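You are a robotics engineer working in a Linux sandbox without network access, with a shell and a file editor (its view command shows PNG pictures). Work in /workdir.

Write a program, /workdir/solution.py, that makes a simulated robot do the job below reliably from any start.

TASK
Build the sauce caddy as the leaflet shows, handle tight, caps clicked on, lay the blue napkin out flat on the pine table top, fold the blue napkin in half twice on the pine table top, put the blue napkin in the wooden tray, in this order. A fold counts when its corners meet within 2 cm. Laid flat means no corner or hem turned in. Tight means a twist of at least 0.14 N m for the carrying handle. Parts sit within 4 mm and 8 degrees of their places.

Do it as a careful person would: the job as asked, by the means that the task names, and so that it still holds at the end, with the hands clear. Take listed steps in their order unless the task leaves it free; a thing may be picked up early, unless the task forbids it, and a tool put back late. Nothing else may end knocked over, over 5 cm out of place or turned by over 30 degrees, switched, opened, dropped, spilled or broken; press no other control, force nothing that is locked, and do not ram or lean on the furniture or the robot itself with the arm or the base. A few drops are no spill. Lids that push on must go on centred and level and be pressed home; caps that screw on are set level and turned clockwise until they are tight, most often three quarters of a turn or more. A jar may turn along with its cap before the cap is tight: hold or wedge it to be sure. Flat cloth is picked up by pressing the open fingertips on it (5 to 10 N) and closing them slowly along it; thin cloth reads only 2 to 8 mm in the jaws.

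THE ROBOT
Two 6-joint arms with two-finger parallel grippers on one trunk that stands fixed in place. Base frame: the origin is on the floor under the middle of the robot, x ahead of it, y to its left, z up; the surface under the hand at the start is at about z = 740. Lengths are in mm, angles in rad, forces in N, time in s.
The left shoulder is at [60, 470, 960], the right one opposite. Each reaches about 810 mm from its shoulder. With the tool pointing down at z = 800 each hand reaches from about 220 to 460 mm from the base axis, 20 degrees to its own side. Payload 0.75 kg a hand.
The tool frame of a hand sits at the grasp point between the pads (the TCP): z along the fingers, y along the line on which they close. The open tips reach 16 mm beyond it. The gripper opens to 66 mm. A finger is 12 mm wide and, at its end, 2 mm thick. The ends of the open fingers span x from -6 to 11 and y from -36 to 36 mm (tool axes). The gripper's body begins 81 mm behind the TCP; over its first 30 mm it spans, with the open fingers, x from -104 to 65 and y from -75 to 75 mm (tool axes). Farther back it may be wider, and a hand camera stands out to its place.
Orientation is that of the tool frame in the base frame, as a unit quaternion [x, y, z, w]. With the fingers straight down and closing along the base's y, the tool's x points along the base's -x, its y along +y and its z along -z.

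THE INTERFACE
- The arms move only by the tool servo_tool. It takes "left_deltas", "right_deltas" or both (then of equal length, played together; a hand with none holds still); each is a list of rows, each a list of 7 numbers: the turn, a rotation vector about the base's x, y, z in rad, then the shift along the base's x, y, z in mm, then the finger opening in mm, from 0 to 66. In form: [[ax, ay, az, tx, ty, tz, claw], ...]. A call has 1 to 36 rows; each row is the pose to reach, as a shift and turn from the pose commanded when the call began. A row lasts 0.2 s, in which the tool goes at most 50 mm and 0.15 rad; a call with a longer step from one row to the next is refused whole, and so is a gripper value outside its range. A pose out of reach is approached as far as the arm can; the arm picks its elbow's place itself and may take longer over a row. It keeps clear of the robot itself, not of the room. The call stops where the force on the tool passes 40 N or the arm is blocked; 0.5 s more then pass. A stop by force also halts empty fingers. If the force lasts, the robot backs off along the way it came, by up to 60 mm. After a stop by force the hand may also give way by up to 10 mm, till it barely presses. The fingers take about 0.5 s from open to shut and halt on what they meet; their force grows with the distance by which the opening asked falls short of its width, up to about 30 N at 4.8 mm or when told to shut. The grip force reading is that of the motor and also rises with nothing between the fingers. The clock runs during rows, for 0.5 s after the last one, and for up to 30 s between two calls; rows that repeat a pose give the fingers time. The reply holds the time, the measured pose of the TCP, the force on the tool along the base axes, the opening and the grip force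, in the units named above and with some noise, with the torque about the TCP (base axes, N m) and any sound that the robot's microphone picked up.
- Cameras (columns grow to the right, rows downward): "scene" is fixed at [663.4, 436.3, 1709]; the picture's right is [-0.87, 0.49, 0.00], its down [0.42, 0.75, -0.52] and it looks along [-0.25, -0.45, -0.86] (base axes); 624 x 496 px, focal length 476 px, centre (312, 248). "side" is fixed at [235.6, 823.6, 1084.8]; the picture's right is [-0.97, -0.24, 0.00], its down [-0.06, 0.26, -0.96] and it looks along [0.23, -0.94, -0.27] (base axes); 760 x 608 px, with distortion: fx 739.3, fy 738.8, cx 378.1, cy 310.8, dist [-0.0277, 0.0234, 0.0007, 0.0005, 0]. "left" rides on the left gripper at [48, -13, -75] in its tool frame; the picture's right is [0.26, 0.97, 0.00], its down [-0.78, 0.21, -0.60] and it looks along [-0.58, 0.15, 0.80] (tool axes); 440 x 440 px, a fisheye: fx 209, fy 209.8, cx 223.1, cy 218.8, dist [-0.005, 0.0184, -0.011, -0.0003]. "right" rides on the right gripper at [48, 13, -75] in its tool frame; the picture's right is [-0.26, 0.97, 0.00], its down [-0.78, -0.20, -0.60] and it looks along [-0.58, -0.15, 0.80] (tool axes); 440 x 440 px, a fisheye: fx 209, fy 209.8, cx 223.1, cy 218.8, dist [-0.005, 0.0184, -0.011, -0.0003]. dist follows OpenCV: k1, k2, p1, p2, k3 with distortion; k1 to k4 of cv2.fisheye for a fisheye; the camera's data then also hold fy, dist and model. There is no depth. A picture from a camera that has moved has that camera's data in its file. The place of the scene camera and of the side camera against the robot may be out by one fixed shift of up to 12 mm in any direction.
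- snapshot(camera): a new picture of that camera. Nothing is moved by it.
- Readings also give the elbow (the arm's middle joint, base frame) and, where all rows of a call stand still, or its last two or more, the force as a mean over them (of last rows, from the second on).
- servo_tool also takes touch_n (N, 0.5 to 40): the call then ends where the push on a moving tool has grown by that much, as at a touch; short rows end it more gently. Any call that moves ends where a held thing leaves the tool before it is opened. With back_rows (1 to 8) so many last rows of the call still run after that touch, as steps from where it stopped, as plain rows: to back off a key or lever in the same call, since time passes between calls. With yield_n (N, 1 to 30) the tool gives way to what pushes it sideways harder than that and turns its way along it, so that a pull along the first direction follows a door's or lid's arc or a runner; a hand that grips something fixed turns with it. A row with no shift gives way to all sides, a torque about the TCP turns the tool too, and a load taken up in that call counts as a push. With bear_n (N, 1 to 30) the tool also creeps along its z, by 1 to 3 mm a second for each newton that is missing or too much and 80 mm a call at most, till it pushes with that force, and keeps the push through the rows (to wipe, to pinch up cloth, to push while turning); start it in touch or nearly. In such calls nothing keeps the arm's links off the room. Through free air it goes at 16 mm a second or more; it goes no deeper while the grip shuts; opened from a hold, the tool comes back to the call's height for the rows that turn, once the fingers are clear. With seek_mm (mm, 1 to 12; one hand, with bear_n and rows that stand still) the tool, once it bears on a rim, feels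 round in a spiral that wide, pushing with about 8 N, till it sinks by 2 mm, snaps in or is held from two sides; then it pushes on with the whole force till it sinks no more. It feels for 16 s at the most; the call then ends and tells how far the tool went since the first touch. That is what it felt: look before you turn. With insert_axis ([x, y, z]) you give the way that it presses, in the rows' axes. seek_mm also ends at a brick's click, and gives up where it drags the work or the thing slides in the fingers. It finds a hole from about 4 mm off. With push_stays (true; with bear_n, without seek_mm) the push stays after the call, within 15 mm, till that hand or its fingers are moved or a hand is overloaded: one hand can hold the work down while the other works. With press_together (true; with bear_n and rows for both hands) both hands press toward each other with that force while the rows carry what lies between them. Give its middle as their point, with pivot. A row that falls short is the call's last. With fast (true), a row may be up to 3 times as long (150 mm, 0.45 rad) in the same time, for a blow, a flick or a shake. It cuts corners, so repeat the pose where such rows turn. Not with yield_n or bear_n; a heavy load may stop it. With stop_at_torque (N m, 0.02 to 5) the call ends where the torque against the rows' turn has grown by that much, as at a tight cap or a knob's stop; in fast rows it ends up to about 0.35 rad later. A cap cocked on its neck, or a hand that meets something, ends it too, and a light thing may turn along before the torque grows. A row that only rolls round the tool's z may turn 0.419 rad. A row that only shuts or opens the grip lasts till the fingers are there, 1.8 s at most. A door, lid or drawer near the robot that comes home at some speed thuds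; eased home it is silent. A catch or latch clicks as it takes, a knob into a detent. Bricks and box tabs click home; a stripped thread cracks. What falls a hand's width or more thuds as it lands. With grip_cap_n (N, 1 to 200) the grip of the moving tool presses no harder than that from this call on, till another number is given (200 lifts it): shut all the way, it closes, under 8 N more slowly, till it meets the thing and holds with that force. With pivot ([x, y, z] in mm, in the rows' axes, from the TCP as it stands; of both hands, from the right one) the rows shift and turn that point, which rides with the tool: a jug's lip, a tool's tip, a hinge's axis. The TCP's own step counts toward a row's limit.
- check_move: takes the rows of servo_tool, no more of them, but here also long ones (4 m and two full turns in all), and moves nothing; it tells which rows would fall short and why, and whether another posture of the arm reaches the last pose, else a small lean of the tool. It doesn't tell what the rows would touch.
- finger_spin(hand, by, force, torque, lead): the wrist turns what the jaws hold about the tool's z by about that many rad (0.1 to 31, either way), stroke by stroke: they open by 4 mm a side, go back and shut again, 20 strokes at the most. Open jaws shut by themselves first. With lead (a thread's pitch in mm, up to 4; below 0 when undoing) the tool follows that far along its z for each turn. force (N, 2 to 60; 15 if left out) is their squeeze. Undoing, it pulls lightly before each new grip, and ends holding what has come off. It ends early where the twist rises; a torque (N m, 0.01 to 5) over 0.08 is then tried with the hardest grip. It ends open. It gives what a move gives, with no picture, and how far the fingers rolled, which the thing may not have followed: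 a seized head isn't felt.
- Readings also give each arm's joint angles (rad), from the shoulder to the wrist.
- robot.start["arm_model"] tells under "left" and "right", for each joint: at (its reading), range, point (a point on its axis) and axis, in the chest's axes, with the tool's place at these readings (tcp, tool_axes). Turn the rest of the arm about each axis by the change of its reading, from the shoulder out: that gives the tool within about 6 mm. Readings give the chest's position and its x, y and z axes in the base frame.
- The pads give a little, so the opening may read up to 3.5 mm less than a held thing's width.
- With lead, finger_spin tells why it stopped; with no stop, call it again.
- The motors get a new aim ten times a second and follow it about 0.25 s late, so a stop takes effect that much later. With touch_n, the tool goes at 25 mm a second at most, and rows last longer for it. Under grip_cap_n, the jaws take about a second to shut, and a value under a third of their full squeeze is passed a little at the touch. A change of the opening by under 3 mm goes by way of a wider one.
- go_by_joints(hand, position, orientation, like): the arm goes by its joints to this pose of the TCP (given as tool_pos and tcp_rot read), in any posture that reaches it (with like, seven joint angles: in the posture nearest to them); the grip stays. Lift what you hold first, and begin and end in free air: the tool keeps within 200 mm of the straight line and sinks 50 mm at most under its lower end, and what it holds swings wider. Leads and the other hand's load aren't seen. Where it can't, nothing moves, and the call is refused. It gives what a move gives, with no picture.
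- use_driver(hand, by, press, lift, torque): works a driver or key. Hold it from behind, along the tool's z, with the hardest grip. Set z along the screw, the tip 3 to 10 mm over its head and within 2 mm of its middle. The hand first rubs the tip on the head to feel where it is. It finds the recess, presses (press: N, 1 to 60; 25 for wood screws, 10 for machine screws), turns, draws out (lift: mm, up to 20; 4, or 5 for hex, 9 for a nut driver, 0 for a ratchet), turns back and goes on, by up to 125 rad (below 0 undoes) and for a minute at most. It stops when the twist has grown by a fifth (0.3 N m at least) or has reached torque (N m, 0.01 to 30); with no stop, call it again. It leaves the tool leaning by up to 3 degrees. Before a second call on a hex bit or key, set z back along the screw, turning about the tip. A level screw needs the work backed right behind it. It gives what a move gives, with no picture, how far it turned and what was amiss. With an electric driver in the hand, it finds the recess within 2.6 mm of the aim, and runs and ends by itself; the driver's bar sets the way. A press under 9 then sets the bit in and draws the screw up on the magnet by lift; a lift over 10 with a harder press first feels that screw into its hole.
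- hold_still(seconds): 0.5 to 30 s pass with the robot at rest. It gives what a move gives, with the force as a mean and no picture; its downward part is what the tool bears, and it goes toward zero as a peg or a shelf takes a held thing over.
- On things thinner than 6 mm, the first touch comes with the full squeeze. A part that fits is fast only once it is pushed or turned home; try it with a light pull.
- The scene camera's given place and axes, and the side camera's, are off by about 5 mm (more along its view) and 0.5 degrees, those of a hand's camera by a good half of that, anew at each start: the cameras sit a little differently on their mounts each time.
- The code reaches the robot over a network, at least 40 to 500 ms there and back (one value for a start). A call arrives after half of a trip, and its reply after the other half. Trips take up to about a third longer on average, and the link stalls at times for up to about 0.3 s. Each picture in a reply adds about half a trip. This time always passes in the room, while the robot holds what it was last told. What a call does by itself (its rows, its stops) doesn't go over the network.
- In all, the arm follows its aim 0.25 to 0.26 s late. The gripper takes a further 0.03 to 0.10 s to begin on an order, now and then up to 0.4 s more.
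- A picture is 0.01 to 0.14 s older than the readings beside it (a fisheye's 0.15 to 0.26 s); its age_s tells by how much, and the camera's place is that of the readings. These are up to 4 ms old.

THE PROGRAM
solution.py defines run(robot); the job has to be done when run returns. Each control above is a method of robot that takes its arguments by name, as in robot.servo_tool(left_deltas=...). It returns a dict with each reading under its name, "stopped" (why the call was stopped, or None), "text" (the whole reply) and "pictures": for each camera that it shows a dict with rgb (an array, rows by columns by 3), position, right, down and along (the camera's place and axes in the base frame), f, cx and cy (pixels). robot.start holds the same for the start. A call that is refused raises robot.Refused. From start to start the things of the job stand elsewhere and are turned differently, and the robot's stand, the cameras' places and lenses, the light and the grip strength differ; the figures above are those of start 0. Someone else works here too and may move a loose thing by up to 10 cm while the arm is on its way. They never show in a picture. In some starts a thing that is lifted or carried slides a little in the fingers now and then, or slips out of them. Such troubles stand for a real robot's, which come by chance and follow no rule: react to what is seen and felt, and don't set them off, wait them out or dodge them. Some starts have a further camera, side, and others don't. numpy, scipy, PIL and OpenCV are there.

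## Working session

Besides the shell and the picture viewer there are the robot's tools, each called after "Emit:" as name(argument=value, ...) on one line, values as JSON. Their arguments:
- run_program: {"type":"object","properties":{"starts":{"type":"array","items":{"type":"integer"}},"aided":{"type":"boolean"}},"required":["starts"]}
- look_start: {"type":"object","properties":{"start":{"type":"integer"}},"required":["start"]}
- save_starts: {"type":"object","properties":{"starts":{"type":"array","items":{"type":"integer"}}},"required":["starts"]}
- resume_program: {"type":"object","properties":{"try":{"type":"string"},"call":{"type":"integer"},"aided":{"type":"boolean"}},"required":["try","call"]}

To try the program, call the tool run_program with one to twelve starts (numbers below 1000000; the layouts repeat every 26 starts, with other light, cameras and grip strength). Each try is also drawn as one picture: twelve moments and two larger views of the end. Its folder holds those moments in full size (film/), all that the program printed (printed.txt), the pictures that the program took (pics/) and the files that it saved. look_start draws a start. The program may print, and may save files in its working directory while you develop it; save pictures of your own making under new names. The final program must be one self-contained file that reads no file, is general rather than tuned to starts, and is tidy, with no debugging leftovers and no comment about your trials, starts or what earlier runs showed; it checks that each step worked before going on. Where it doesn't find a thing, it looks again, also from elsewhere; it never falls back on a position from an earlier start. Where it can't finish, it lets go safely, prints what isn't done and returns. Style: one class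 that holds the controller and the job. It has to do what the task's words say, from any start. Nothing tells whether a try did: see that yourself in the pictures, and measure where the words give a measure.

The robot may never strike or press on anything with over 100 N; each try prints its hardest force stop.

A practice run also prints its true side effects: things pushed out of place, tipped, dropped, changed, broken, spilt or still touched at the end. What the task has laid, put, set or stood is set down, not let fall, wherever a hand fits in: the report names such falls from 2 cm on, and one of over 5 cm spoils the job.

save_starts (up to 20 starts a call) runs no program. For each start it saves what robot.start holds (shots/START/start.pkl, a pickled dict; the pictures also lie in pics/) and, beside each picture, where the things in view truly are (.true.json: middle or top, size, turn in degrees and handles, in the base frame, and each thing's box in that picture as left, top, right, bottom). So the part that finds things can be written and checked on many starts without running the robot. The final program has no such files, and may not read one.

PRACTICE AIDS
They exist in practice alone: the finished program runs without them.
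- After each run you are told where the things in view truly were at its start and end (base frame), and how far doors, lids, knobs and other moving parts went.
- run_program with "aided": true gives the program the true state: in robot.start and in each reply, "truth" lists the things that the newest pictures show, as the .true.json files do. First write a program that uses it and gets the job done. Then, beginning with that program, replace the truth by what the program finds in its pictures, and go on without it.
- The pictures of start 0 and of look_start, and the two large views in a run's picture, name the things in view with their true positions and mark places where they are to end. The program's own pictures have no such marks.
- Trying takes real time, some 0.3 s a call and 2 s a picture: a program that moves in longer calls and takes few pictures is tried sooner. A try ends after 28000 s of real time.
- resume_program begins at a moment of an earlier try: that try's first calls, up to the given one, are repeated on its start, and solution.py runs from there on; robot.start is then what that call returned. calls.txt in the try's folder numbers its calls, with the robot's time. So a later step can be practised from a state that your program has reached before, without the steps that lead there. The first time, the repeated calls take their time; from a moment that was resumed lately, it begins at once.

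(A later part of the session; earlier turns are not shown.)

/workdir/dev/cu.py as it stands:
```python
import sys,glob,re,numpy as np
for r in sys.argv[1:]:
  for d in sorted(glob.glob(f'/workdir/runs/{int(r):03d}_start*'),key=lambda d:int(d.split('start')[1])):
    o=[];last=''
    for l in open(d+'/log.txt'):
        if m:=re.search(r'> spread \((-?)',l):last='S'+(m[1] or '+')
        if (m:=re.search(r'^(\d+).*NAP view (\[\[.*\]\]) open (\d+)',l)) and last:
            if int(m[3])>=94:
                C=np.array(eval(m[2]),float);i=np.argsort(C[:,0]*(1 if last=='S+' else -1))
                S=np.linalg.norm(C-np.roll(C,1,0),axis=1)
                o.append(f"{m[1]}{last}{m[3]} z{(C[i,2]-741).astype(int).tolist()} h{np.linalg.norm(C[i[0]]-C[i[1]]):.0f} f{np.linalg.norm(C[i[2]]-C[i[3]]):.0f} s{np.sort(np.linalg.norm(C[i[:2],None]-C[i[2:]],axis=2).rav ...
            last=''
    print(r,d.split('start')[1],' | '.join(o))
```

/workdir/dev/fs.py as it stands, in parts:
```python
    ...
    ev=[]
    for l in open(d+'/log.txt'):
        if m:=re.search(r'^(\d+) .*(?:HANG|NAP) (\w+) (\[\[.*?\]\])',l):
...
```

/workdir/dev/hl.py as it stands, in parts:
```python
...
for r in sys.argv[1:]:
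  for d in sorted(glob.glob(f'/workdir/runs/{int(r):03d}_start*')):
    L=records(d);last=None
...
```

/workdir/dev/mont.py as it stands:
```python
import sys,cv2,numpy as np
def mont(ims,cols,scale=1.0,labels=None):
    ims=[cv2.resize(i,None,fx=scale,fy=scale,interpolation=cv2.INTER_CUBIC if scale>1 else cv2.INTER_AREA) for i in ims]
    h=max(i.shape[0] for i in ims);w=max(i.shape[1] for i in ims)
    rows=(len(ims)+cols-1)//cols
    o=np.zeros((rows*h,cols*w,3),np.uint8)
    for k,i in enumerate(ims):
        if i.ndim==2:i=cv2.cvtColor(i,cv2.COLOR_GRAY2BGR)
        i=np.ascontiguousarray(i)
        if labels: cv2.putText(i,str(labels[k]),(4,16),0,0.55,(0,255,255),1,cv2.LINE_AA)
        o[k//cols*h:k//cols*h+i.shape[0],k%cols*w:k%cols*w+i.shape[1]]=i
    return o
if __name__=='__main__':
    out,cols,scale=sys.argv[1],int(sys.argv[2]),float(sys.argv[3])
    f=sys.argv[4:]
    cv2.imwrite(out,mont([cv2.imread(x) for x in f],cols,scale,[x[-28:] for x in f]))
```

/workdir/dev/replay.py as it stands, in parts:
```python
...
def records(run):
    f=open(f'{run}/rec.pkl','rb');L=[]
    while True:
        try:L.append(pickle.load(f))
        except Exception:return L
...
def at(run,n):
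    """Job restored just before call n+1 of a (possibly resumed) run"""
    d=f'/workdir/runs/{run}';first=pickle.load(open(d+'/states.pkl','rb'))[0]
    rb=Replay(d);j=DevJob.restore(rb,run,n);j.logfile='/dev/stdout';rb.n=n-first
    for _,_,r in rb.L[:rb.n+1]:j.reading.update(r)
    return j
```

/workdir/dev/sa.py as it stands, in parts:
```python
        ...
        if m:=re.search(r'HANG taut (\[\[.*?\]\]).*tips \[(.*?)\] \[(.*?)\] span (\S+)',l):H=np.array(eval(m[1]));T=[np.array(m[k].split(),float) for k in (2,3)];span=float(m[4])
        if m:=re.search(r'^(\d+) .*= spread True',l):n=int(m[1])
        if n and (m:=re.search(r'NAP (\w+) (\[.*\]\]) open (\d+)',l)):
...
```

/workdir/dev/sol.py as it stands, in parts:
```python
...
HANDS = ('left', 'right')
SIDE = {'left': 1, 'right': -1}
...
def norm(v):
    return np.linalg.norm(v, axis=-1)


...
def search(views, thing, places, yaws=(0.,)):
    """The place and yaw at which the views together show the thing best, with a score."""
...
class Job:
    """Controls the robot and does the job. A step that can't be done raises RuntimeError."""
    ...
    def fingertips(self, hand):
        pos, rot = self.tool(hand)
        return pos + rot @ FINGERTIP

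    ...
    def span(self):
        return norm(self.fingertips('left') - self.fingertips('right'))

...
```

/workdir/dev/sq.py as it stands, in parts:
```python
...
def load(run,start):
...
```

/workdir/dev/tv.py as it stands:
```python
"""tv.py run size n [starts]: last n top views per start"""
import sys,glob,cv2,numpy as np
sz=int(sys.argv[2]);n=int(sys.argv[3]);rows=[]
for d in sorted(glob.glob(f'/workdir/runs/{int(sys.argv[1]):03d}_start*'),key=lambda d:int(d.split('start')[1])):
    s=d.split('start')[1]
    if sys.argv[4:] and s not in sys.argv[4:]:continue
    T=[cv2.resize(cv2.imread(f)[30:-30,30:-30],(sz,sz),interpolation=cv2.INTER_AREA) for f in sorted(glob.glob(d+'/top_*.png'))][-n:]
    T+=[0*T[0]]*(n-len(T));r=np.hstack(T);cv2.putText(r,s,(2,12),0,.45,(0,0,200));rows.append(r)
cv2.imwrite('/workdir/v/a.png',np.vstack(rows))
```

```bash
cd /workdir/dev; cat > rl.py <<'F'
"""true corner minus fingertips at release after a spread"""
from replay import *
import re
R=[]
for r in sys.argv[1:]:
  for d in sorted(glob.glob(f'/workdir/runs/{int(r):03d}_start*'),key=lambda d:int(d.split('start')[1])):
    L=records(d);f=open(d+'/states.pkl','rb');S={}
    while True:
        try:m,x=pickle.load(f);S[m]=x
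        except Exception:break
    first=min(S);n=None;taut=None
    for l in open(d+'/log.txt'):
        if m:=re.search(r'> spread \((-?)',l):sense=-1 if m[1] else 1;taut=None
        if m:=re.search(r'HANG taut (\[\[.*?\]\]).*tips \[(.*?)\] \[(.*?)\].* g (.*)',l):taut=(np.array(eval(m[1]),float),np.array([m[2].split(),m[3].split()],float),m[4])
        if m:=re.search(r'^(\d+) .*= spread True',l):n=int(m[1])
        if n and taut and (m:=re.search(r'NAP view (\[\[.*\]\]) open (\d+)',l)):
            C=np.array(eval(m[1]),float);j=Job.__new__(Job);j.reading=L[n-first][2];j.arms={h:Record(**a) for h,a in S[n]['arms'].items()}
            ix=[norm(taut[0]-t).argmin() for t in taut[1]]
            if (ix[0]-ix[1])%2 and max(norm(taut[0][ix]-taut[1]))<32:
                o=[]
                for k,h in enumerate(HANDS):
                    sg=np.array([-sense,SIDE[h],1]);e=(C[ix[k]]-j.fingertips(h))*sg;e[2]=C[ix[k],2]-741;t=(taut[0][ix[k]]-taut[1][k])*sg
                    R.append([sense,*e,*t]);o.append(f'{t.round().astype(int).tolist()}->{e.round().astype(int).tolist()}'.replace(', ',','))
                print(r,d.split('start')[1],n,sense,*o,round(j.span()),taut[2])
            n=None
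R=np.array(R)
for s in (1,-1):print(s,(R[:,0]==s).sum(),R[R[:,0]==s,1:].mean(0),R[R[:,0]==s,1:].std(0))
F
python3 rl.py 56 58 77
```

```text
56 8 175 -1 [-3,6,18]->[19,5,8] [0,7,11]->[7,5,7] 283 1.7 1.4
56 8 400 -1 [-5,11,17]->[8,5,17] [3,1,13]->[12,-1,14] 266 1.6 1.9
56 34 289 -1 [1,1,-2]->[18,5,0] [2,8,11]->[12,3,6] 278 1.7 1.2
56 60 236 -1 [-1,6,9]->[13,4,5] [3,9,12]->[18,9,0] 278 1.3 1.3
56 86 147 1 [4,7,12]->[37,-4,3] [-11,20,13]->[23,23,7] 270 1.3 1.5
56 86 178 1 [1,9,5]->[28,4,0] [-1,2,-1]->[33,-7,0] 286 1.8 1.6
56 112 301 -1 [-3,4,16]->[16,2,13] [0,7,9]->[12,4,5] 281 1.4 1.2
56 138 451 1 [0,2,5]->[29,-2,0] [-13,23,0]->[27,21,0] 259 1.6 1.2
56 138 482 1 [-1,-3,-2]->[29,-14,1] [-6,15,-2]->[21,19,0] 264 1.5 2.0
56 164 204 1 [-5,5,-3]->[25,5,2] [-5,9,12]->[22,8,12] 269 2.2 1.8
56 164 264 1 [6,-1,18]->[44,-8,6] [-3,5,-2]->[22,8,0] 286 1.4 2.2
56 164 296 1 [7,-3,21]->[34,-10,4] [-8,13,10]->[27,7,5] 293 1.6 1.1
56 190 149 1 [3,-8,2]->[33,6,0] [6,2,13]->[31,-9,12] 213 2.3 1.7
56 190 180 1 [-13,4,-13]->[2,-1,1] [-7,-6,-29]->[-16,-1,3] 273 1.6 1.7
56 190 213 -1 [-1,6,6]->[13,27,9] [2,8,9]->[11,-4,10] 259 1.8 1.3
56 190 486 1 [-8,14,-3]->[27,6,10] [-3,1,13]->[25,6,7] 271 1.7 1.9
56 216 149 -1 [0,-2,16]->[19,-1,13] [0,12,8]->[13,7,2] 283 1.6 1.4
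56 216 392 -1 [0,-2,2]->[18,5,0] [-1,13,8]->[9,9,9] 268 2.1 1.5
56 216 454 1 [-8,12,23]->[7,24,18] [-3,5,9]->[28,-11,3] 263 1.6 1.6
56 242 174 -1 [3,-7,-4]->[16,-3,3] [-2,12,15]->[6,13,11] 273 1.8 1.9
56 268 196 1 [-3,-1,-7]->[40,-5,0] [-1,6,3]->[25,11,0] 271 2.1 1.8
56 268 279 1 [1,-6,-1]->[25,3,0] [8,0,-11]->[36,2,0] 278 2.1 2.3
56 268 312 -1 [-6,0,25]->[7,5,26] [0,8,7]->[12,8,0] 252 1.6 1.4
56 268 370 1 [-2,0,-2]->[29,-4,1] [6,11,-9]->[31,20,0] 266 2.0 2.1
56 268 427 1 [-2,2,-2]->[29,2,0] [7,5,-10]->[34,11,0] 271 2.0 2.0
56 268 460 -1 [9,7,-6]->[27,19,6] [-3,16,7]->[11,7,4] 265 1.8 1.6
56 294 329 -1 [-4,8,10]->[7,6,5] [-1,9,9]->[10,3,3] 284 1.7 1.4
56 294 362 1 [-2,2,-20]->[19,18,0] [-2,4,11]->[26,-2,0] 262 2.1 1.0
56 294 420 1 [6,0,7]->[24,-3,0] [-2,3,10]->[24,3,3] 289 1.7 1.2
56 294 452 1 [1,-3,-6]->[13,0,0] [11,-13,-5]->[10,-18,0] 249 1.7 2.4
58 8 151 1 [2,-3,3]->[16,-4,3] [-2,7,10]->[22,0,6] 295 2.0 1.8
58 8 177 1 [1,-4,-1]->[27,1,0] [2,7,-10]->[22,6,0] 274 1.3 1.7
58 8 204 -1 [0,-2,-2]->[10,-1,0] [-2,10,10]->[10,4,2] 283 1.7 1.8
58 8 228 1 [1,5,-9]->[20,12,0] [-4,9,10]->[29,7,0] 265 1.9 1.4
58 8 393 1 [-5,3,5]->[21,2,6] [-5,12,7]->[14,18,9] 261 1.5 2.0
58 34 146 -1 [-5,9,2]->[6,13,14] [3,4,7]->[12,6,9] 259 1.5 1.9
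58 34 170 1 [-1,6,9]->[27,-3,7] [-3,2,-3]->[20,0,0] 287 1.4 1.4
58 34 196 1 [-10,17,8]->[25,11,13] [8,-2,7]->[35,14,0] 251 2.0 1.6
58 34 221 -1 [2,-4,-1]->[24,4,1] [4,3,4]->[15,-2,0] 262 1.9 1.6
58 34 246 1 [0,3,14]->[28,6,2] [-3,15,-10]->[12,24,0] 252 2.0 1.8
58 34 271 1 [2,2,23]->[34,-11,13] [-7,5,10]->[20,17,16] 273 1.5 1.6
58 34 295 1 [-2,11,8]->[28,11,4] [-2,-1,-2]->[30,13,0] 263 1.6 1.9
58 34 320 1 [-6,5,-12]->[21,15,0] [4,-15,-10]->[8,-16,0] 229 1.8 1.9
58 34 433 1 [3,-7,0]->[24,10,0] [-7,11,9]->[24,-6,7] 279 1.6 1.6
58 34 459 1 [9,-4,7]->[37,-1,9] [-6,6,-3]->[13,10,9] 268 1.3 1.9
58 60 148 1 [3,-3,16]->[41,-12,6] [-4,-1,0]->[20,7,0] 286 1.2 1.6
58 60 173 1 [-6,11,8]->[24,1,0] [-6,5,8]->[17,1,8] 279 1.5 2.2
58 60 317 -1 [0,7,8]->[8,7,3] [4,5,-2]->[14,-1,0] 279 1.7 1.7
58 60 459 1 [-3,1,-1]->[29,-9,0] [-8,14,-3]->[23,13,0] 279 2.0 2.2
58 60 485 1 [3,-9,2]->[24,0,0] [-5,2,-1]->[15,-5,0] 284 1.4 1.9
58 86 158 1 [4,0,5]->[16,-2,5] [-3,10,10]->[29,1,1] 289 1.1 1.3
58 86 182 1 [14,-3,4]->[26,-1,10] [16,-4,-23]->[-11,-15,0] 248 1.7 1.5
58 86 206 -1 [-3,1,8]->[10,-1,8] [0,3,9]->[1,11,8] 265 2.0 1.3
58 86 230 1 [0,0,-2]->[21,1,0] [-4,10,7]->[26,6,7] 276 1.8 1.8
58 86 254 1 [-2,14,12]->[35,5,2] [1,0,-2]->[20,7,0] 266 1.5 1.9
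58 86 278 1 [-4,8,-24]->[18,15,0] [4,10,-6]->[32,5,0] 250 1.5 1.1
58 86 302 1 [-1,1,0]->[26,10,0] [-3,3,-2]->[21,9,0] 253 1.7 2.0
58 86 334 -1 [-2,0,10]->[10,2,0] [-1,6,4]->[9,-3,14] 273 2.0 1.7
58 86 358 1 [4,-4,-3]->[24,3,0] [-1,0,-1]->[32,-5,0] 265 1.7 1.8
58 86 383 -1 [-4,4,2]->[9,4,0] [-4,12,9]->[11,5,7] 262 1.7 1.8
58 86 407 1 [0,3,-1]->[31,1,0] [0,-2,5]->[25,9,2] 267 1.7 2.3
58 112 171 -1 [1,-3,-2]->[1,-4,19] [-1,-16,-21]->[-4,-28,0] 269 1.2 2.8
58 112 205 1 [3,0,7]->[38,-17,5] [2,-6,-2]->[22,13,0] 287 1.4 2.0
58 112 238 1 [7,3,30]->[15,-359,15] [15,12,11]->[-62,82,258] 278 1.5 1.1
58 138 148 -1 [-1,3,18]->[21,0,9] [1,7,-3]->[-6,6,0] 275 1.8 2.0
58 138 243 1 [3,2,21]->[28,3,21] [12,-2,-2]->[26,2,1] 267 1.9 1.2
58 138 269 -1 [0,1,-2]->[4,-1,0] [3,5,-2]->[15,2,0] 278 1.5 1.5
58 138 295 1 [-3,3,12]->[21,15,6] [-2,1,0]->[22,3,0] 263 2.0 1.9
58 138 400 1 [1,-2,0]->[22,-6,0] [-4,10,9]->[23,3,8] 288 2.0 1.2
58 164 142 1 [-1,5,10]->[26,-11,0] [0,9,6]->[26,10,1] 289 1.6 1.6
58 164 176 1 [-4,5,3]->[23,-12,6] [1,-2,13]->[26,12,6] 273 1.6 1.4
58 164 200 -1 [2,-5,-5]->[16,-2,0] [3,2,-1]->[16,2,0] 276 2.3 1.2
58 164 422 -1 [5,-9,11]->[15,-2,13] [0,7,-2]->[0,0,6] 265 1.3 1.8
58 190 134 1 [-2,1,-1]->[29,-9,0] [-11,-11,-5]->[19,60,13] 231 1.7 2.2
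58 190 159 1 [-2,1,-4]->[31,9,0] [0,-4,6]->[25,1,0] 275 1.9 1.3
58 190 184 1 [0,-1,-2]->[22,1,0] [-1,-2,0]->[16,6,12] 269 2.0 1.5
58 190 209 1 [-5,11,7]->[32,-7,2] [0,-2,-1]->[25,2,1] 280 2.2 1.8
58 190 234 1 [-22,21,8]->[16,14,17] [2,0,11]->[29,5,0] 255 1.7 1.5
58 190 259 1 [-1,6,19]->[31,7,11] [13,-6,21]->[30,0,17] 271 1.5 1.9
58 190 283 1 [2,4,22]->[22,12,16] [-2,-2,0]->[28,8,0] 264 1.7 1.8
58 190 308 1 [-2,7,12]->[28,-2,9] [4,-1,16]->[23,2,19] 273 1.4 2.0
58 190 336 -1 [2,-2,-2]->[7,-3,-1] [4,1,-3]->[19,3,0] 266 2.0 1.6
58 190 387 1 [-2,4,17]->[9,6,19] [-4,3,-1]->[18,11,11] 266 1.5 1.7
58 190 412 1 [-6,14,8]->[34,-1,5] [18,4,-13]->[34,6,1] 278 1.4 1.8
58 190 439 1 [1,-3,0]->[35,-10,0] [-9,7,11]->[28,14,7] 269 2.1 1.2
58 216 132 1 [-10,11,-5]->[25,5,9] [-2,4,-1]->[24,2,0] 273 1.7 1.7
58 216 156 1 [-1,-1,0]->[17,5,0] [-5,10,10]->[24,6,4] 274 1.8 1.3
58 216 372 -1 [-4,11,7]->[13,1,5] [3,2,1]->[11,7,4] 270 1.7 1.9
58 216 414 1 [6,-17,8]->[12,-2,24] [-3,5,3]->[25,0,13] 261 1.8 1.6
58 216 446 -1 [-2,2,9]->[11,1,8] [2,6,10]->[12,12,1] 264 1.7 2.0
58 216 470 1 [-4,9,4]->[34,-4,4] [2,-1,19]->[20,5,19] 277 1.4 1.6
58 242 137 -1 [-2,8,13]->[12,7,4] [3,1,-2]->[10,10,6] 276 1.6 1.4
58 242 291 -1 [-13,22,-8]->[5,28,5] [4,-3,11]->[8,-3,12] 256 1.6 2.0
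58 268 131 1 [-3,9,8]->[29,0,3] [0,2,-2]->[23,1,0] 280 1.4 1.5
58 268 292 -1 [0,-6,6]->[13,-2,8] [-4,8,-3]->[3,12,2] 259 2.1 1.8
58 268 316 1 [0,2,8]->[26,3,0] [-3,6,-8]->[21,-4,0] 284 1.3 1.2
58 268 340 -1 [-1,0,-5]->[-4,-26,0] [-1,17,0]->[5,12,0] 266 1.9 1.8
58 268 375 1 [5,-14,4]->[25,6,13] [-2,4,-2]->[23,0,0] 266 1.9 1.6
58 268 399 1 [-1,-1,4]->[16,10,0] [-8,18,6]->[28,12,1] 261 1.8 1.5
58 268 424 1 [3,-1,20]->[38,-9,7] [1,3,-1]->[16,15,0] 274 1.4 2.0
58 268 448 1 [9,-4,-1]->[20,-6,0] [-6,18,7]->[28,14,3] 268 9.2 1.1
58 268 473 1 [-4,10,11]->[35,0,4] [-9,8,1]->[10,18,0] 266 1.5 1.8
58 294 249 1 [4,0,14]->[23,-8,20] [-3,8,12]->[21,6,10] 282 1.6 1.8
58 294 274 -1 [-1,2,-1]->[6,4,0] [-2,14,20]->[17,-1,12] 276 2.1 2.0
58 294 300 1 [4,1,10]->[15,4,10] [-5,8,17]->[28,4,10] 278 1.7 1.9
58 294 443 1 [0,1,0]->[24,5,7] [2,-5,7]->[28,-24,5] 277 1.8 1.9
58 294 470 1 [-1,5,-6]->[22,3,0] [3,-1,-3]->[31,6,0] 273 2.1 1.6
77 8 135 1 [0,1,0]->[30,-1,0] [-1,-2,0]->[19,-1,0] 286 1.8 2.1
77 34 131 -1 [5,6,-3]->[30,13,7] [4,4,11]->[13,1,10] 263 2.0 1.1
77 34 155 1 [3,2,13]->[23,10,4] [0,-5,19]->[28,-12,9] 288 1.6 1.3
77 60 155 -1 [2,-3,2]->[6,21,15] [8,2,8]->[22,13,3] 232 1.8 1.4
77 86 135 -1 [-6,14,-2]->[5,9,11] [1,1,-3]->[10,4,0] 275 1.6 1.7
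77 112 203 1 [-14,-3,-16]->[15,11,1] [-3,8,7]->[20,9,1] 268 1.3 1.6
77 138 133 1 [-1,2,6]->[19,0,6] [-3,3,0]->[16,5,0] 278 1.6 1.8
77 138 201 1 [6,-7,9]->[27,-3,0] [8,-19,5]->[13,-30,0] 257 1.9 1.8
77 138 228 1 [0,0,6]->[23,-13,4] [-4,5,-2]->[16,9,0] 285 1.7 1.3
77 164 130 -1 [-1,1,19]->[20,3,7] [2,2,-3]->[12,6,1] 276 1.5 1.4
77 190 150 -1 [-1,3,19]->[22,0,12] [1,11,-2]->[16,13,0] 274 1.6 2.0
77 216 134 1 [1,-3,5]->[19,-3,9] [-2,3,-1]->[20,-5,0] 287 1.6 1.7
77 242 142 1 [-1,5,-1]->[10,2,0] [-1,-3,-1]->[21,3,9] 276 2.0 1.4
77 242 167 -1 [-4,10,-2]->[6,6,0] [2,1,-3]->[22,-4,0] 275 2.3 1.9
77 242 199 1 [-1,6,1]->[17,-3,0] [-5,9,-3]->[15,18,0] 267 1.9 1.4
77 242 223 -1 [-5,13,-3]->[2,11,0] [-6,13,-17]->[6,16,3] 263 2.2 2.1
77 268 164 -1 [1,-2,12]->[18,1,1] [-2,9,-2]->[8,5,0] 272 1.3 1.6
77 294 136 1 [-7,-5,-24]->[-11,-9,0] [0,-2,-1]->[30,1,0] 255 1.7 2.2
1 170 [23.1   1.29  5.52 -0.76  2.79  3.25] [10.73 30.12 20.19  5.6   6.94  9.46]
-1 80 [11.33  4.29  5.31 -0.16  4.58  4.61] [6.67 8.19 5.57 3.37 6.28 8.35]
```

```bash
cd /workdir/dev; python3 cu.py 58 77 | cut -c1-330; grep -n "corner" ../src/20_vision.py ../src/60_seeing.py; sed -n '/def measure(/,/^    def [a-z_]*(.*$/p' ../src/60_seeing.py | head -60
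```

```text
58 8 157S+98 z[6,3,0,0] h291 f249 s[262,286] | 183S+97 z[0,0,0,5] h281 f290 s[283,283] | 210S-97 z[0,2,0,2] h285 f287 s[280,289] | 234S+100 z[0,0,0,0] h284 f282 s[286,287] | 399S+96 z[6,9,4,0] h280 f275 s[282,283]
58 34 152S-97 z[9,14,0,0] h277 f288 s[282,282] | 176S+97 z[7,0,15,4] h284 f277 s[274,280] | 202S+98 z[0,13,0,3] h276 f278 s[279,284] | 227S-97 z[1,0,17,1] h264 f279 s[267,281] | 252S+97 z[2,0,17,0] h283 f276 s[277,284] | 277S+98 z[13,16,0,0] h280 f267 s[269,283] | 301S+94 z[0,4,0,0] h287 f265 s[227,265] | 326S+96 z[0,0,0,2] h228
58 60 179S+96 z[0,8,0,0] h281 f282 s[280,289] | 323S-96 z[0,3,1,6] h285 f289 s[283,285] | 465S+94 z[0,0,2,9] h283 f271 s[283,288] | 491S+95 z[0,0,9,2] h278 f284 s[269,284]
58 86 188S+94 z[10,0,5,11] h235 f268 s[253,285] | 212S-97 z[8,8,3,0] h275 f286 s[282,290] | 236S+97 z[7,0,0,3] h283 f263 s[264,282] | 260S+96 z[2,0,0,6] h278 f263 s[267,276] | 284S+96 z[0,0,0,5] h270 f276 s[274,277] | 308S+96 z[0,0,4,5] h272 f279 s[277,277] | 340S-96 z[0,14,0,0] h271 f276 s[273,281] | 364S+94 z[0,0,4,13] h263 f2
58 112 177S-94 z[19,0,0,1] h238 f292 s[248,269]
58 138 154S-95 z[9,0,0,0] h282 f290 s[262,284] | 249S+94 z[21,1,0,0] h272 f287 s[281,283] | 276S-97 z[0,0,18,2] h279 f282 s[273,283] | 301S+97 z[6,0,17,0] h281 f284 s[273,282] | 406S+98 z[0,8,0,10] h284 f283 s[280,283]
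58 164 148S+94 z[0,1,5,0] h288 f267 s[273,277] | 182S+96 z[6,6,0,1] h272 f283 s[276,286] | 206S-96 z[0,0,6,5] h276 f276 s[267,281] | 428S-96 z[13,6,0,0] h263 f285 s[277,287]
58 190 140S+95 z[0,13,17,0] h283 f270 s[263,280] | 165S+96 z[0,0,17,8] h285 f264 s[271,286] | 190S+95 z[0,12,17,0] h276 f269 s[264,278] | 215S+96 z[2,1,17,11] h275 f261 s[275,277] | 240S+97 z[0,17,0,9] h276 f279 s[273,274] | 265S+97 z[11,17,0,0] h278 f271 s[278,280] | 289S+97 z[0,16,0,7] h284 f279 s[275,285] | 314S+97 z[9,19,0,0
58 216 138S+95 z[0,9,19,8] h279 f275 s[268,287] | 162S+96 z[4,0,19,9] h285 f268 s[278,281] | 378S-96 z[5,4,10,0] h278 f280 s[279,279] | 420S+95 z[13,24,6,5] h260 f280 s[277,278] | 452S-97 z[1,8,12,17] h277 f276 s[277,281] | 476S+98 z[4,19,2,12] h278 f277 s[273,281]
58 242 143S-98 z[6,4,0,0] h292 f293 s[285,292] | 297S-97 z[12,5,3,0] h281 f288 s[284,284]
58 268 137S+98 z[3,0,0,0] h282 f291 s[283,288] | 298S-96 z[8,2,0,0] h269 f287 s[259,283] | 346S-94 z[0,0,0,0] h252 f285 s[247,264] | 381S+98 z[13,0,0,0] h272 f257 s[259,278] | 405S+97 z[1,0,0,12] h283 f258 s[264,273] | 430S+97 z[7,0,0,0] h281 f262 s[262,274] | 454S+98 z[3,0,0,7] h276 f259 s[265,280] | 479S+97 z[4,0,0,0] h285 f26
58 294 231S-96 z[23,0,7,14] h264 f292 s[276,282] | 255S+98 z[20,10,22,0] h280 f273 s[281,283] | 280S-98 z[12,0,13,7] h279 f288 s[267,288] | 306S+98 z[10,10,0,12] h286 f281 s[285,290] | 476S+95 z[0,0,7,0] h282 f257 s[255,277]
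77 8 141S+98 z[0,0,12,0] h284 f293 s[278,285]
77 34 161S+97 z[9,4,3,1] h285 f280 s[283,285]
77 60 161S-95 z[3,15,11,1] h267 f291 s[257,290]
77 86 141S-96 z[0,11,9,4] h288 f282 s[279,292]
77 112 209S+96 z[1,1,0,0] h288 f261 s[280,283]
77 138 139S+95 z[6,0,0,0] h283 f262 s[246,282] | 207S+94 z[0,0,0,7] h225 f260 s[246,279] | 234S+98 z[4,0,0,5] h282 f257 s[263,282]
77 164 136S-98 z[7,1,0,0] h284 f286 s[282,290]
77 190 156S-98 z[12,0,0,0] h287 f290 s[280,288]
77 216 140S+95 z[0,9,0,9] h279 f243 s[275,278]
77 242 
77 268 170S-98 z[1,0,0,7] h278 f283 s[280,282]
77 294 
../src/20_vision.py:267:    if thing.kind == 'corner':
    def measure(self, views, thing, sigma, frame=None, reaches=(8, 5, 3, 2, 2)):
        """Fits a thing, with all that is fitted to it, to its edges; gives the share found in place."""
        change, parts = loosen(thing, sigma, frame), {thing.name: thing}
        for part in self.things.values():
            if part.fitted and part.base.name in parts:
                parts[part.name] = part
                part.unknowns = [change]
                part.pose = lambda part=part: compose(part.base.pose(), (part.offset, np.eye(3)))
                part.pos, part.rot = part.pose()
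        sights = [(self.isolate(view, part), part) for view, part in product(views, parts.values())]
        for reach in reaches:
            sightings = [s for view, part in sights for s in self.edges(view, part, reach)]
            adjust(sightings, [change], .5 * reach)
        found = sum((abs(misfit(s)) < 1.2).sum() for s in sightings)
        return found / (sum(s.expected for s in sightings) + 5)

    def isolate(self, view, thing):
```

```bash
cd /workdir/dev; for s in 112 138 242 268; do echo "== $s"; sed -n '/BUILT/,$p' ../runs/077_start$s/log.txt | sed '/smooth_corners/,$d' | grep "NAP\|FLAW\|PAIR\|= take\|= spread\|= trail\|STOP\|= pinch False\|hover False\|Troub" | sed 's/, /,/g; s/\([0-9]\.[0-9]\)[0-9]*/\1/g; s/gaps/g/' | cut -c1-150; done | tail -130
```

```text
71 t155 FLAW 223.1 [199.  66. 152. 130.]
81 t182 = take True g 2.3 65.8
84 t194 = trail True g 2.2 65.8
84 t194 = take_by_tip True g 2.2 65.8
90 t204 NAP view [[399,-38,741],[326,-126,743],[396,99,741],[352,71,741]] open 27 788.0 [('32',52)]
90 t204 FLAW 219.6 [305.  69. 230. 133.]
90 t204 PAIR 1.4 [[313.0,98.0],[330.0,-127.0]] 1.5
101 t233 = take True g 2.1 1.5
109 t261 = spread True g 2.1 1.2
115 t274 NAP view [[520,-124,741],[266,-176,748],[346,87,743],[448,138,741]] open 74 765.0 []
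115 t274 FLAW 98.9 [282. 190. 285. 245.]
115 t274 PAIR 1.8 [[519.0,-119.0],[463.0,147.0]] 1.0
127 t299 = pinch False g 1.8 0.0
136 t314 = pinch False g 1.8 0.0
144 t328 = pinch False g 1.8 0.1
152 t348 = pinch False g 1.8 0.0
153 t350 = take False g 1.8 58.1
161 t362 NAP view [[513,-117,743],[261,-172,754],[350,86,743],[430,139,741]] open 75 761.0 []
161 t362 FLAW 117.5 [282. 171. 303. 274.]
161 t362 PAIR 2.2 [[277.0,113.0],[261.0,-172.0]] 0.9
172 t386 = take True g 2.3 1.5
179 t410 = spread True g 2.3 1.5
185 t418 NAP view [[523,-108,742],[258,-161,743],[228,120,732],[440,145,741]] open 86 768.0 []
185 t418 FLAW 41.8 [291. 247. 280. 271.]
185 t418 PAIR 1.6 [[272.0,-161.0],[523.0,-108.0]] 9.5
196 t442 = take True g 1.6 1.6
203 t470 = spread True g 1.4 1.6
209 t483 NAP view [[273,-164,742],[275,124,742],[555,132,741],[554,-129,741]] open 96 757.0 []
209 t483 FLAW 21.9 [281. 282. 289. 293.]
== 138
69 t142 NAP view [[450,-18,741],[419,-131,742],[411,-1,741],[507,41,740]] open 19 793.0 [('20',43)]
69 t142 FLAW 222.7 [207.  66. 146. 129.]
82 t166 = take True g 1.7 65.9
85 t178 = trail True g 1.6 65.9
85 t178 = take_by_tip True g 1.6 65.9
91 t188 NAP view [[369,-40,742],[347,-165,741],[300,34,741],[340,108,741]] open 34 784.0 []
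91 t188 FLAW 198.4 [273.  91. 246. 122.]
91 t188 PAIR 1.4 [[464.0,-134.0],[351.0,110.0]] 0.7
102 t211 = take True g 2.8 1.6
110 t236 = spread True g 2.7 1.6
116 t255 NAP view [[421,-110,741],[450,-191,741],[388,91,742],[544,148,749]] open 56 772.0 []
116 t255 FLAW 168.4 [311. 207. 281. 121.]
116 t255 PAIR 2.3 [[390.0,87.0],[451.0,-190.0]] 0.5
127 t280 = take True g 1.6 1.9
133 t300 = spread True g 1.6 1.8
139 t313 NAP view [[558,-168,741],[276,-165,741],[271,118,747],[515,90,741]] open 95 754.0 []
139 t313 FLAW 28.6 [279. 291. 296. 284.]
139 t313 PAIR 1.8 [[275.0,-161.0],[556.0,-164.0]] 5.9
151 t333 = take True g 1.5 0.9
153 t341 = spread False g 1.5 0.2
156 t354   < servo_tool {} STOP ['stopped in row 26 (left hand): the force on the tool passed its limit at 40 N (the readings are from after the stop)
156 t354 = trail False g 1.5 0.2
163 t368 NAP view [[330,-45,742],[359,60,745],[401,-90,741],[393,-99,741]] open 35 800.0 [('32',12)]
163 t368 FLAW 143.0 [199. 146. 207. 209.]
163 t368 PAIR 0.1 [[368.0,61.0],[339.0,-123.0]] 1.4
173 t396 = take True g 1.8 65.9
176 t411 = trail True g 1.8 65.9
176 t411 = take_by_tip True g 1.8 65.9
182 t421 NAP view [[322,-53,741],[398,97,741],[337,-30,741],[415,-133,741]] open 32 791.0 [('20',27)]
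182 t421 FLAW 154.8 [242. 134. 198. 209.]
182 t421 PAIR 0.7 [[392.0,99.0],[308.0,-70.0]] 1.3
193 t446 = take True g 1.9 1.7
201 t473 = spread True g 1.8 1.7
207 t486 NAP view [[280,-120,741],[265,104,741],[543,128,748],[526,-131,741]] open 94 761.0 []
207 t486 FLAW 26.2 [287. 290. 274. 286.]
207 t486 PAIR 1.7 [[546.0,128.0],[264.0,104.0]] 3.5
221 t506 = take True g 1.6 1.5
228 t531 = spread True g 1.7 1.3
234 t544 NAP view [[559,-180,746],[277,-173,741],[269,109,745],[530,75,741]] open 98 752.0 []
== 242
74 t174 NAP view [[450,-18,741],[419,-131,742],[411,-1,741],[507,41,740]] open 19 793.0 [('20',43)]
74 t174 FLAW 215.0 [208.  74. 135. 131.]
74 t174 PAIR 0.0 [[474.0,-126.0],[514.0,37.0]] 2.6
86 t207 = take True g 7.8 66.2
89 t220 = trail True g 2.1 66.2
89 t220 = take_by_tip True g 2.1 66.2
95 t231 NAP view [[356,-86,741],[372,-162,740],[378,43,741],[408,77,741]] open 31 786.0 [('32',45)]
95 t231 FLAW 202.7 [227.  86. 209. 121.]
95 t231 PAIR 0.9 [[482.0,-111.0],[403.0,71.0]] 2.0
107 t260 = take True g 1.6 1.9
116 t292 = spread True g 1.5 2.0
122 t300 NAP view [[457,-97,741],[446,-241,741],[317,19,741],[575,116,741]] open 72 761.0 []
122 t300 FLAW 160.5 [326. 316. 287. 128.]
122 t300 PAIR 2.2 [[322.0,15.0],[452.0,-247.0]] inf
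122 t300 PAIR 1.8 [[584.0,115.0],[322.0,15.0]] 1.7
134 t325   < servo_tool {'bear_n': 8} STOP ['stopped in row 4 (left hand): the force on the tool passed its limit at 40 N (the readings are from after
136 t329 = take True g 2.0 1.7
142 t352 = spread True g 2.0 1.5
148 t366 NAP view [[516,128,741],[556,-151,741],[272,-160,750],[282,121,741]] open 93 755.0 []
148 t366 FLAW 31.5 [271. 257. 296. 297.]
148 t366 PAIR 2.2 [[559.0,-151.0],[532.0,127.0]] 1.0
160 t389 = take True g 2.2 1.9
167 t414 = spread True g 1.8 1.9
173 t424 NAP view [[562,125,741],[579,-153,741],[296,-136,744],[344,150,741]] open 90 757.0 []
173 t424 FLAW 41.3 [283. 248. 292. 283.]
173 t424 PAIR 2.0 [[340.0,150.0],[302.0,-132.0]] 1.4
184 t447   < servo_tool {} STOP ['stopped in row 4 (right hand): the held thing left the tool']
184 t447 = pinch False g 1.9 0.0
193 t464 = take True g 1.9 1.5
199 t486 = spread True g 1.9 1.4
205 t495 NAP view [[509,130,741],[505,-148,751],[276,-172,741],[272,110,741]] open 90 756.0 []
205 t495 FLAW 30.6 [282. 269. 293. 258.]
205 t495 PAIR 1.9 [[530.0,-148.0],[522.0,128.0]] 1.0
217 t519 = take True g 1.9 2.0
223 t539 = spread True g 2.2 2.1
229 t548 NAP view [[559,123,741],[559,-167,744],[311,-156,741],[333,133,741]] open 88 756.0 []
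== 268
74 t148 NAP view [[450,-18,741],[419,-131,742],[411,-1,741],[507,41,740]] open 19 793.0 [('20',43)]
74 t148 FLAW 200.1 [207.  89. 120. 128.]
84 t169 = take True g 2.0 65.9
87 t181 = trail True g 2.1 65.9
87 t181 = take_by_tip True g 2.1 65.9
93 t196 NAP view [[380,-62,741],[356,-83,741],[392,38,741],[417,73,742]] open 27 790.0 [('10',32),('32',43)]
93 t196 FLAW 194.9 [293.  94. 182. 148.]
93 t196 PAIR 0.6 [[370.0,-184.0],[436.0,32.0]] 1.1
104 t220 = take True g 2.0 2.8
112 t245 = spread True g 1.8 4.1
118 t254 NAP view [[507,-88,741],[462,-141,741],[541,129,754],[429,74,768]] open 36 776.0 [('10',70)]
118 t254 FLAW 205.5 [287. 137. 231.  83.]
118 t254 PAIR 1.5 [[426.0,81.0],[465.0,-136.0]] 1.8
128 t269   < servo_tool {'bear_n': 8} STOP ['stopped in row 4 (left hand): the force on the tool passed its limit at 40 N (the readings are from after
130 t277 = take True g 2.9 2.0
139 t306 = spread True g 2.9 2.0
145 t314 NAP view [[492,-19,741],[261,-166,741],[378,60,741],[302,170,741]] open 55 774.0 []
145 t314 FLAW 95.4 [317. 318. 199. 194.]
145 t314 PAIR 1.6 [[266.0,-171.0],[488.0,-18.0]] 3.4
157 t335 = take True g 1.3 1.6
164 t358 = spread True g 1.3 1.6
170 t365 NAP view [[571,117,742],[559,-161,741],[279,-152,748],[289,131,741]] open 98 750.0 []
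170 t365 FLAW 13.9 [288. 285. 285. 288.]
```

```bash
cd /workdir/dev; python3 tv.py 77 150 11 112 138 242 268
```

```text
(no output)
```

View /workdir/v/a.png

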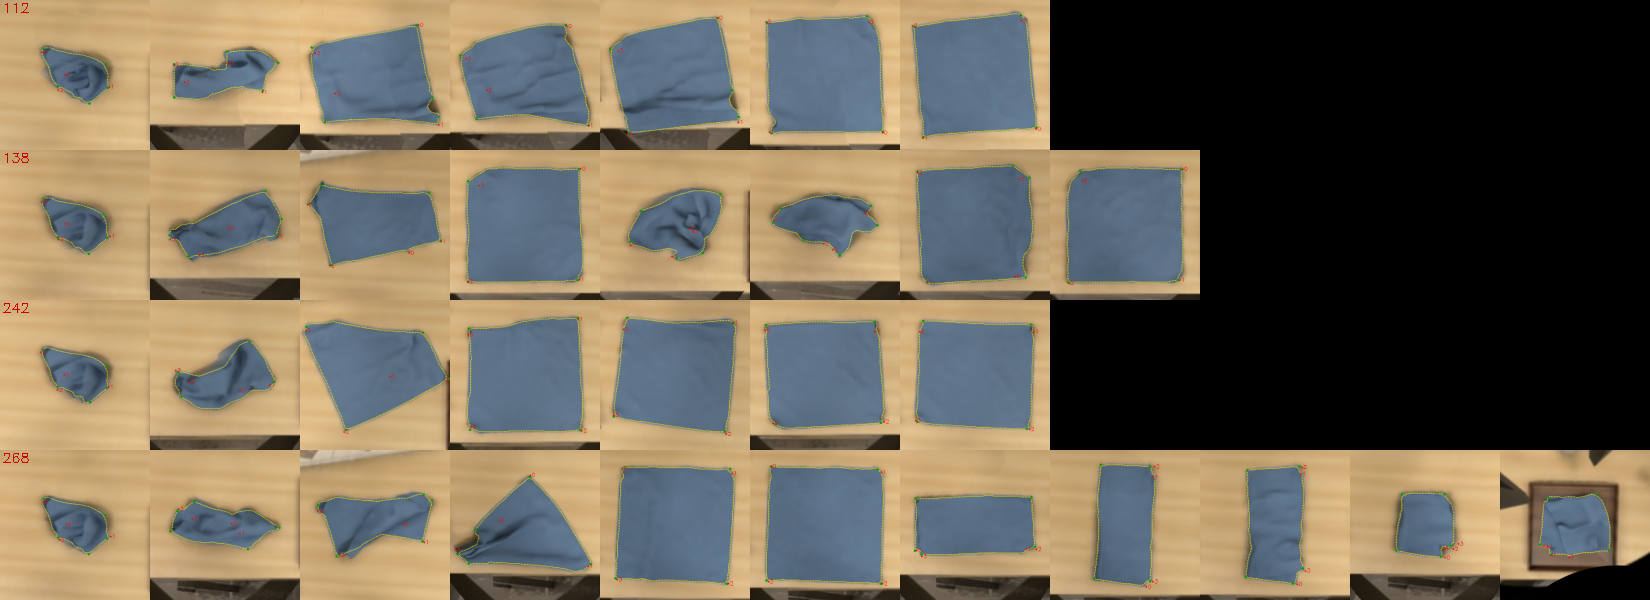

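```bash
cd /workdir/dev; for s in 242 138; do grep "HANG taut\|> spread\|STOP" ../runs/077_start$s/log.txt | sed 's/, /,/g; s/  */ /g' | cut -c1-170; done; python3 - <<'F'
from replay import *
for s,ns in ((242,(132,133,134,135)),(268,(126,127,128,129)),(138,(153,154,155,156))):
    L=records(f'/workdir/runs/077_start{s}')
    for n in ns:
        nm,k,r=L[n]
        if nm=='servo_tool':print(s,n,{a:(len(b),np.round(b[-1],2).tolist()) if 'deltas' in a else b for a,b in k.items() if a not in('right_deltas','insert_axis')},r['left_tool_pos'],r['left_ft_force'],r['left_finger_gap'],np.round(r['left_joint angles'],2).tolist())
F
MM=560 python3 fv.py 77 400 4 242:135:230
```

```text
47 t117 < servo_tool {'touch_n': 9} STOP ["stopped in row 5 (right hand): the force on the tool changed by as much as was asked; the commanded pose now lies on the row's 
107 t260 > spread (-1)
114 t281 HANG taut [[424,-80,983],[418,-198,959],[429,26,853],[418,154,1077]] [] tips [ 418. 155. 1078.] [ 418. -162. 1082.] span 316.8 Fy -4.0 3.8 g 1.4 1.8
134 t325 < servo_tool {'bear_n': 8} STOP ['stopped in row 4 (left hand): the force on the tool passed its limit at 40 N (the readings are from after the stop)']
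136 t329 > spread (1)
140 t340 HANG taut [[387,136,814],[407,-128,800],[422,-144,1070],[412,128,1076]] [] tips [ 411. 123. 1077.] [ 421. -147. 1071.] span 270.4 Fy -6.5 0.4 g 2.0 1.4
160 t389 > spread (-1)
165 t403 HANG taut [[411,138,1073],[415,-147,1077],[413,-140,817],[424,136,840]] [] tips [ 415. 128. 1075.] [ 413. -146. 1080.] span 273.4 Fy -6.2 7.0 g 2.3 1.9
184 t447 < servo_tool {} STOP ['stopped in row 4 (right hand): the held thing left the tool']
193 t464 > spread (1)
197 t474 HANG taut [[413,134,814],[421,-145,818],[425,-152,1069],[416,127,1072]] [] tips [ 415. 121. 1071.] [ 420. -143. 1072.] span 264.0 Fy -5.8 0.4 g 1.9 1.4
217 t519 > spread (-1)
221 t529 HANG taut [[408,133,1073],[409,-156,1059],[427,-163,837],[415,117,839]] [] tips [ 413. 120. 1076.] [ 415. -143. 1076.] span 262.9 Fy -5.9 2.3 g 2.2 2.1
45 t96 < servo_tool {'touch_n': 9} STOP ["stopped in row 4 (right hand): the force on the tool changed by as much as was asked; the commanded pose now lies on the row's l
61 t127 < servo_tool {'touch_n': 9} STOP ["stopped in row 4 (right hand): the force on the tool changed by as much as was asked; the commanded pose now lies on the row's 
102 t211 > spread (-1)
108 t227 HANG taut [[406,-96,943],[419,-157,964],[380,97,933],[406,151,1070]] [('10',66)] tips [ 416. 134. 1082.] [ 413. -152. 1075.] span 286.7 Fy -5.9 5.0 g 2.8 1.6
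127 t280 > spread (1)
131 t289 HANG taut [[409,-150,805],[420,-150,1074],[420,128,1081],[404,125,804]] [] tips [ 419. 126. 1075.] [ 417. -147. 1074.] span 272.8 Fy -5.5 -0.2 g 1.6 1.8
151 t333 > spread (1)
156 t354 < servo_tool {} STOP ['stopped in row 26 (left hand): the force on the tool passed its limit at 40 N (the readings are from after the stop)']
193 t446 > spread (1)
199 t462 HANG taut [[410,-120,1085],[412,106,1090],[418,139,827],[395,-119,814]] [] tips [ 418. 113. 1081.] [ 418. -139. 1080.] span 252.0 Fy -6.7 5.7 g 1.9 1.8
221 t506 > spread (1)
226 t521 HANG taut [[416,-161,800],[422,-157,1064],[412,129,1084],[397,97,816]] [] tips [ 412. 129. 1078.] [ 418. -152. 1066.] span 280.6 Fy -7.4 6.2 g 1.7 1.3
242 132 {'bear_n': 8, 'left_deltas': (3, [0.0, -0.0, 0.0, 0.0, 0.0, 0.0, 30.0])} [577.8, 111.7, 757.9] [-8.3, 4.5, 10.0] 31.0 [0.65, 1.08, 0.0, 0.83, -0.18, 0.97, 0.59]
242 133 {'bear_n': 8, 'left_deltas': (3, [0.0, -0.0, 0.0, 0.0, 0.0, 0.0, 30.0])} [578.1, 111.5, 758.0] [-8.3, 5.6, 7.4] 31.1 [0.65, 1.09, 0.0, 0.82, -0.18, 0.97, 0.59]
242 134 {'left_deltas': (10, [-0.19, 0.02, 0.0, -1.92, -15.43, 0.0, 0.0]), 'bear_n': 8} [580.7, 112.6, 759.6] [-4.8, 2.9, 0.5] 19.8 [0.64, 1.08, 0.0, 0.84, -0.14, 0.95, 0.57]
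242 135 {'left_deltas': (7, [-0.12, 0.01, 0.0, -1.22, -9.82, 0.0, 0.0]), 'bear_n': 8} [584.9, 100.8, 756.9] [1.0, 0.5, 7.4] 2.0 [0.62, 1.06, 0.0, 0.88, -0.01, 0.83, 0.52]
268 126 {'bear_n': 8, 'left_deltas': (3, [0.0, 0.01, 0.0, 0.0, 0.0, 0.0, 30.0])} [430.7, 62.3, 756.6] [-2.0, 2.9, 6.9] 30.1 [0.76, 0.84, 0.0, 1.31, 0.28, 0.82, -1.16]
268 127 {'bear_n': 8, 'left_deltas': (3, [0.0, 0.01, 0.0, 0.0, 0.0, 0.0, 30.0])} [431.2, 61.6, 756.6] [-3.3, 3.1, 8.4] 30.1 [0.76, 0.84, 0.0, 1.31, 0.29, 0.82, -1.17]
268 128 {'left_deltas': (10, [-0.02, -0.18, 0.0, 14.91, -2.04, 0.0, 0.0]), 'bear_n': 8} [430.7, 59.8, 756.7] [-0.7, 1.1, 1.9] 14.6 [0.77, 0.84, 0.0, 1.33, 0.27, 0.79, -1.15]
268 129 {'left_deltas': (7, [-0.01, -0.09, 0.0, 7.23, -0.99, 0.0, 0.0]), 'bear_n': 8} [441.7, 53.4, 756.5] [1.0, -1.0, 9.1] 2.9 [0.78, 0.83, 0.0, 1.36, 0.22, 0.66, -1.13]
138 153 {'left_deltas': (27, [0.34, -0.37, -1.44, 127.49, 255.72, 210.72, 0.0])} [420.3, 110.8, 1090.4] [0.0, -0.8, -2.2] 1.5 [0.73, 0.38, 0.0, 0.96, 0.13, 1.55, -2.12]
138 154 {'left_deltas': (7, [-0.36, -0.36, -0.01, -7.19, 6.36, 137.59, 0.0])} [411.7, 106.7, 1226.5] [3.9, -7.6, -0.3] 1.5 [0.73, 0.13, 0.0, 1.02, 0.19, 1.25, -2.19]
138 155 {'left_deltas': (23, [-1.13, 1.11, 0.73, -26.58, -295.75, -88.26, 0.0])} [409.4, -162.5, 1153.4] [-4.8, 14.7, -0.1] 1.5 [1.07, 0.67, 0.0, 0.76, -0.05, 0.4, -0.19]
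138 156 {'left_deltas': (28, [1.19, 0.63, -0.01, -11.21, 221.39, -396.55, 0.0])} [372.6, 0.8, 817.6] [0.1, -1.5, -0.5] 1.5 [0.97, 0.82, 0.0, 1.11, 0.03, 1.1, -0.39]
```

View /workdir/v/a.png

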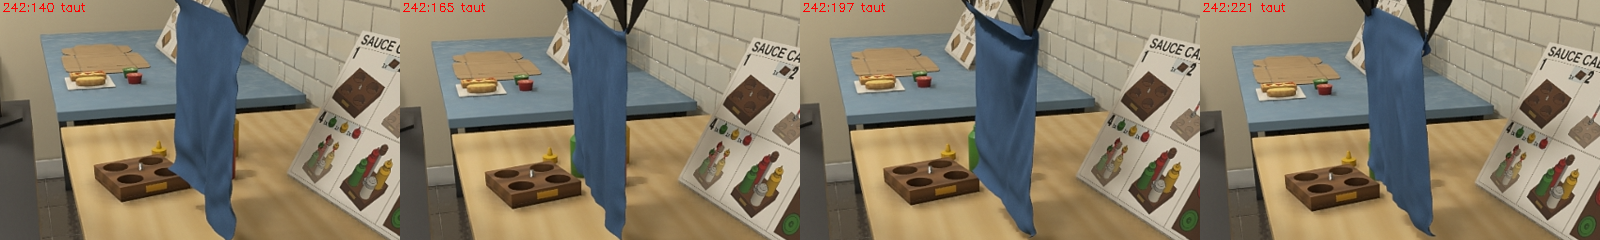

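```bash
cd /workdir/dev; sed -n '/STEP tray/,$p' ../runs/077_start8/log.txt | sed 's/, /,/g; s/  */ /g' | cut -c1-230; grep "LANDED\|SHUT\|AIM" ../runs/077_start112/log.txt | sed -n 8,22p | cut -c1-150; n=$(grep "STEP tray" ../runs/077_start8/log.txt | cut -d' ' -f1); m=$(grep "STEP tray" ../runs/077_start34/log.txt | cut -d' ' -f1); MM=430 python3 fv.py 77 450 3 8:$n:999 34:$m:999
```

```text
260 t531 STEP tray
260 t531 > look_at ([380.5,-355.6,740.0],arr)
263 t539 = look_at (right) gaps 66.0 65.9
264 t539 measure tray [ 380.9 -356.1 740. ] d [ 0.4 -0.5 0. ] axis [ 0. -0.] share 0.93 [T [377.0,-354.0] z[740.0,762.0] tilt 0 yaw -91.0]
264 t539 > hover ({right:rec})
266 t544 = hover True gaps 66.0 49.7
266 t544 > pinch ({right:rec})
268 t547 settle 2 [-0.9 -1. 1.3] [ 0.2 -0.1 -0. ]
271 t551 LANDED {'right': [2.6,2.6,1.5,0.034]}
272 t555 SHUT {'right': [-13.8,0.9,2.2,0.302]}
273 t556 = pinch True gaps 66.0 6.5
274 t556 HANG held [[289,-76,741],[305,-61,742],[288,-82,741],[262,-44,741]] [('10',22),('20',6),('21',27),('30',42),('31',46),('32',46)] tips [ 285. 600. 1044.] [415. -25. 743.] span 705.5 Fy -0.1 3.9 g 66.0 6.5
277 t570 HANG rim [[297,-172,741],[314,-184,741],[291,-177,743],[323,-140,741]] [('10',21),('20',8),('21',24),('30',41),('31',45),('32',49)] tips [ 285. 600. 1044.] [ 372. -282. 774.] span 926.3 Fy 0.8 2.5 g 66.0 2.1
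281 t579 HANG laid [[305,-311,757],[324,-319,761],[299,-313,764],[330,-285,741]] [('10',21),('20',9),('21',26),('30',39),('31',40),('32',48)] tips [ 285. 600. 1044.] [ 379. -437. 854.] span 1058.3 Fy 0.0 -0.1 g 66.0 30.1
281 t579 > give_up_hold ()
281 t579 > look_at ([380.9,-356.1,740.0],arr)
283 t581 = look_at (right) gaps 66.0 66.0
284 t581 measure tray [ 379.9 -356.2 740. ] d [-0.9 -0.1 -0. ] axis [ 0. -0.] share 0.23 [T [373.0,-441.0] z[740.0,762.0] tilt 0 yaw -93.0]
284 t581 measure tray [ 376.5 -442.8 740. ] d [-6.3 13.3 0. ] axis [ 0. -0.] share 0.66 [T [373.0,-441.0] z[740.0,762.0] tilt 0 yaw -93.0]
284 t581 NAP tray [[305,-311,757],[324,-319,761],[299,-313,764],[330,-285,741]] open 26 777.0 [('10',21),('20',9),('21',26),('30',39),('31',40),('32',48)]
284 t581 area 149 [(448,-437,83,10),(455,-297,88,3),(337,-290,140,21),(295,-318,106,4),(313,-448,95,1)]
284 t581 END real 1215 cpu 32
118 t280 AIM right [ 2. -5.  0.] -4.4 dip 0.03 30.0 12.0
119 t280 AIM left [-2.  -1.3  0. ] 2.2 dip 0.03 30.0 12.0
125 t290 LANDED {'right': [2.8, 0.0, 1.0, 0.03], 'left': [5.7, -4.6, -0.9, 0.029]}
126 t298 SHUT {'right': [-6.0, 2.4, 1.8, 0.193], 'left': [-3.3, -13.0, -0.4, 0.2]}
129 t302 AIM right [7.4 3.9 0. ] -4.1 dip 0.05 37.0 12.0
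134 t310 LANDED {'right': [1.2, -0.5, 1.5, 0.051]}
135 t313 SHUT {'right': [-5.8, -2.6, 0.7, 0.238]}
138 t317 AIM right [6.3 0.8 0. ] -4.9 dip -0.0 44.0 12.0
142 t323 LANDED {'right': [2.9, 4.4, 1.3, -0.002]}
143 t327 SHUT {'right': [-7.4, 0.4, 0.7, 0.241]}
146 t331 AIM right [-12.4   9.7   0. ] 15.7 dip 0.03 51.0 12.0
150 t338 LANDED {'right': [1.9, 2.5, 2.3, 0.032]}
151 t346 SHUT {'right': [-27.1, 8.7, 0.8, 0.331]}
164 t368 AIM left [-3.2  1.7  0. ] -3.7 dip 0.03 30.0 12.0
165 t368 AIM right [ 3.8 -0.9  0. ] 2.3 dip 0.03 30.0 12.0
```

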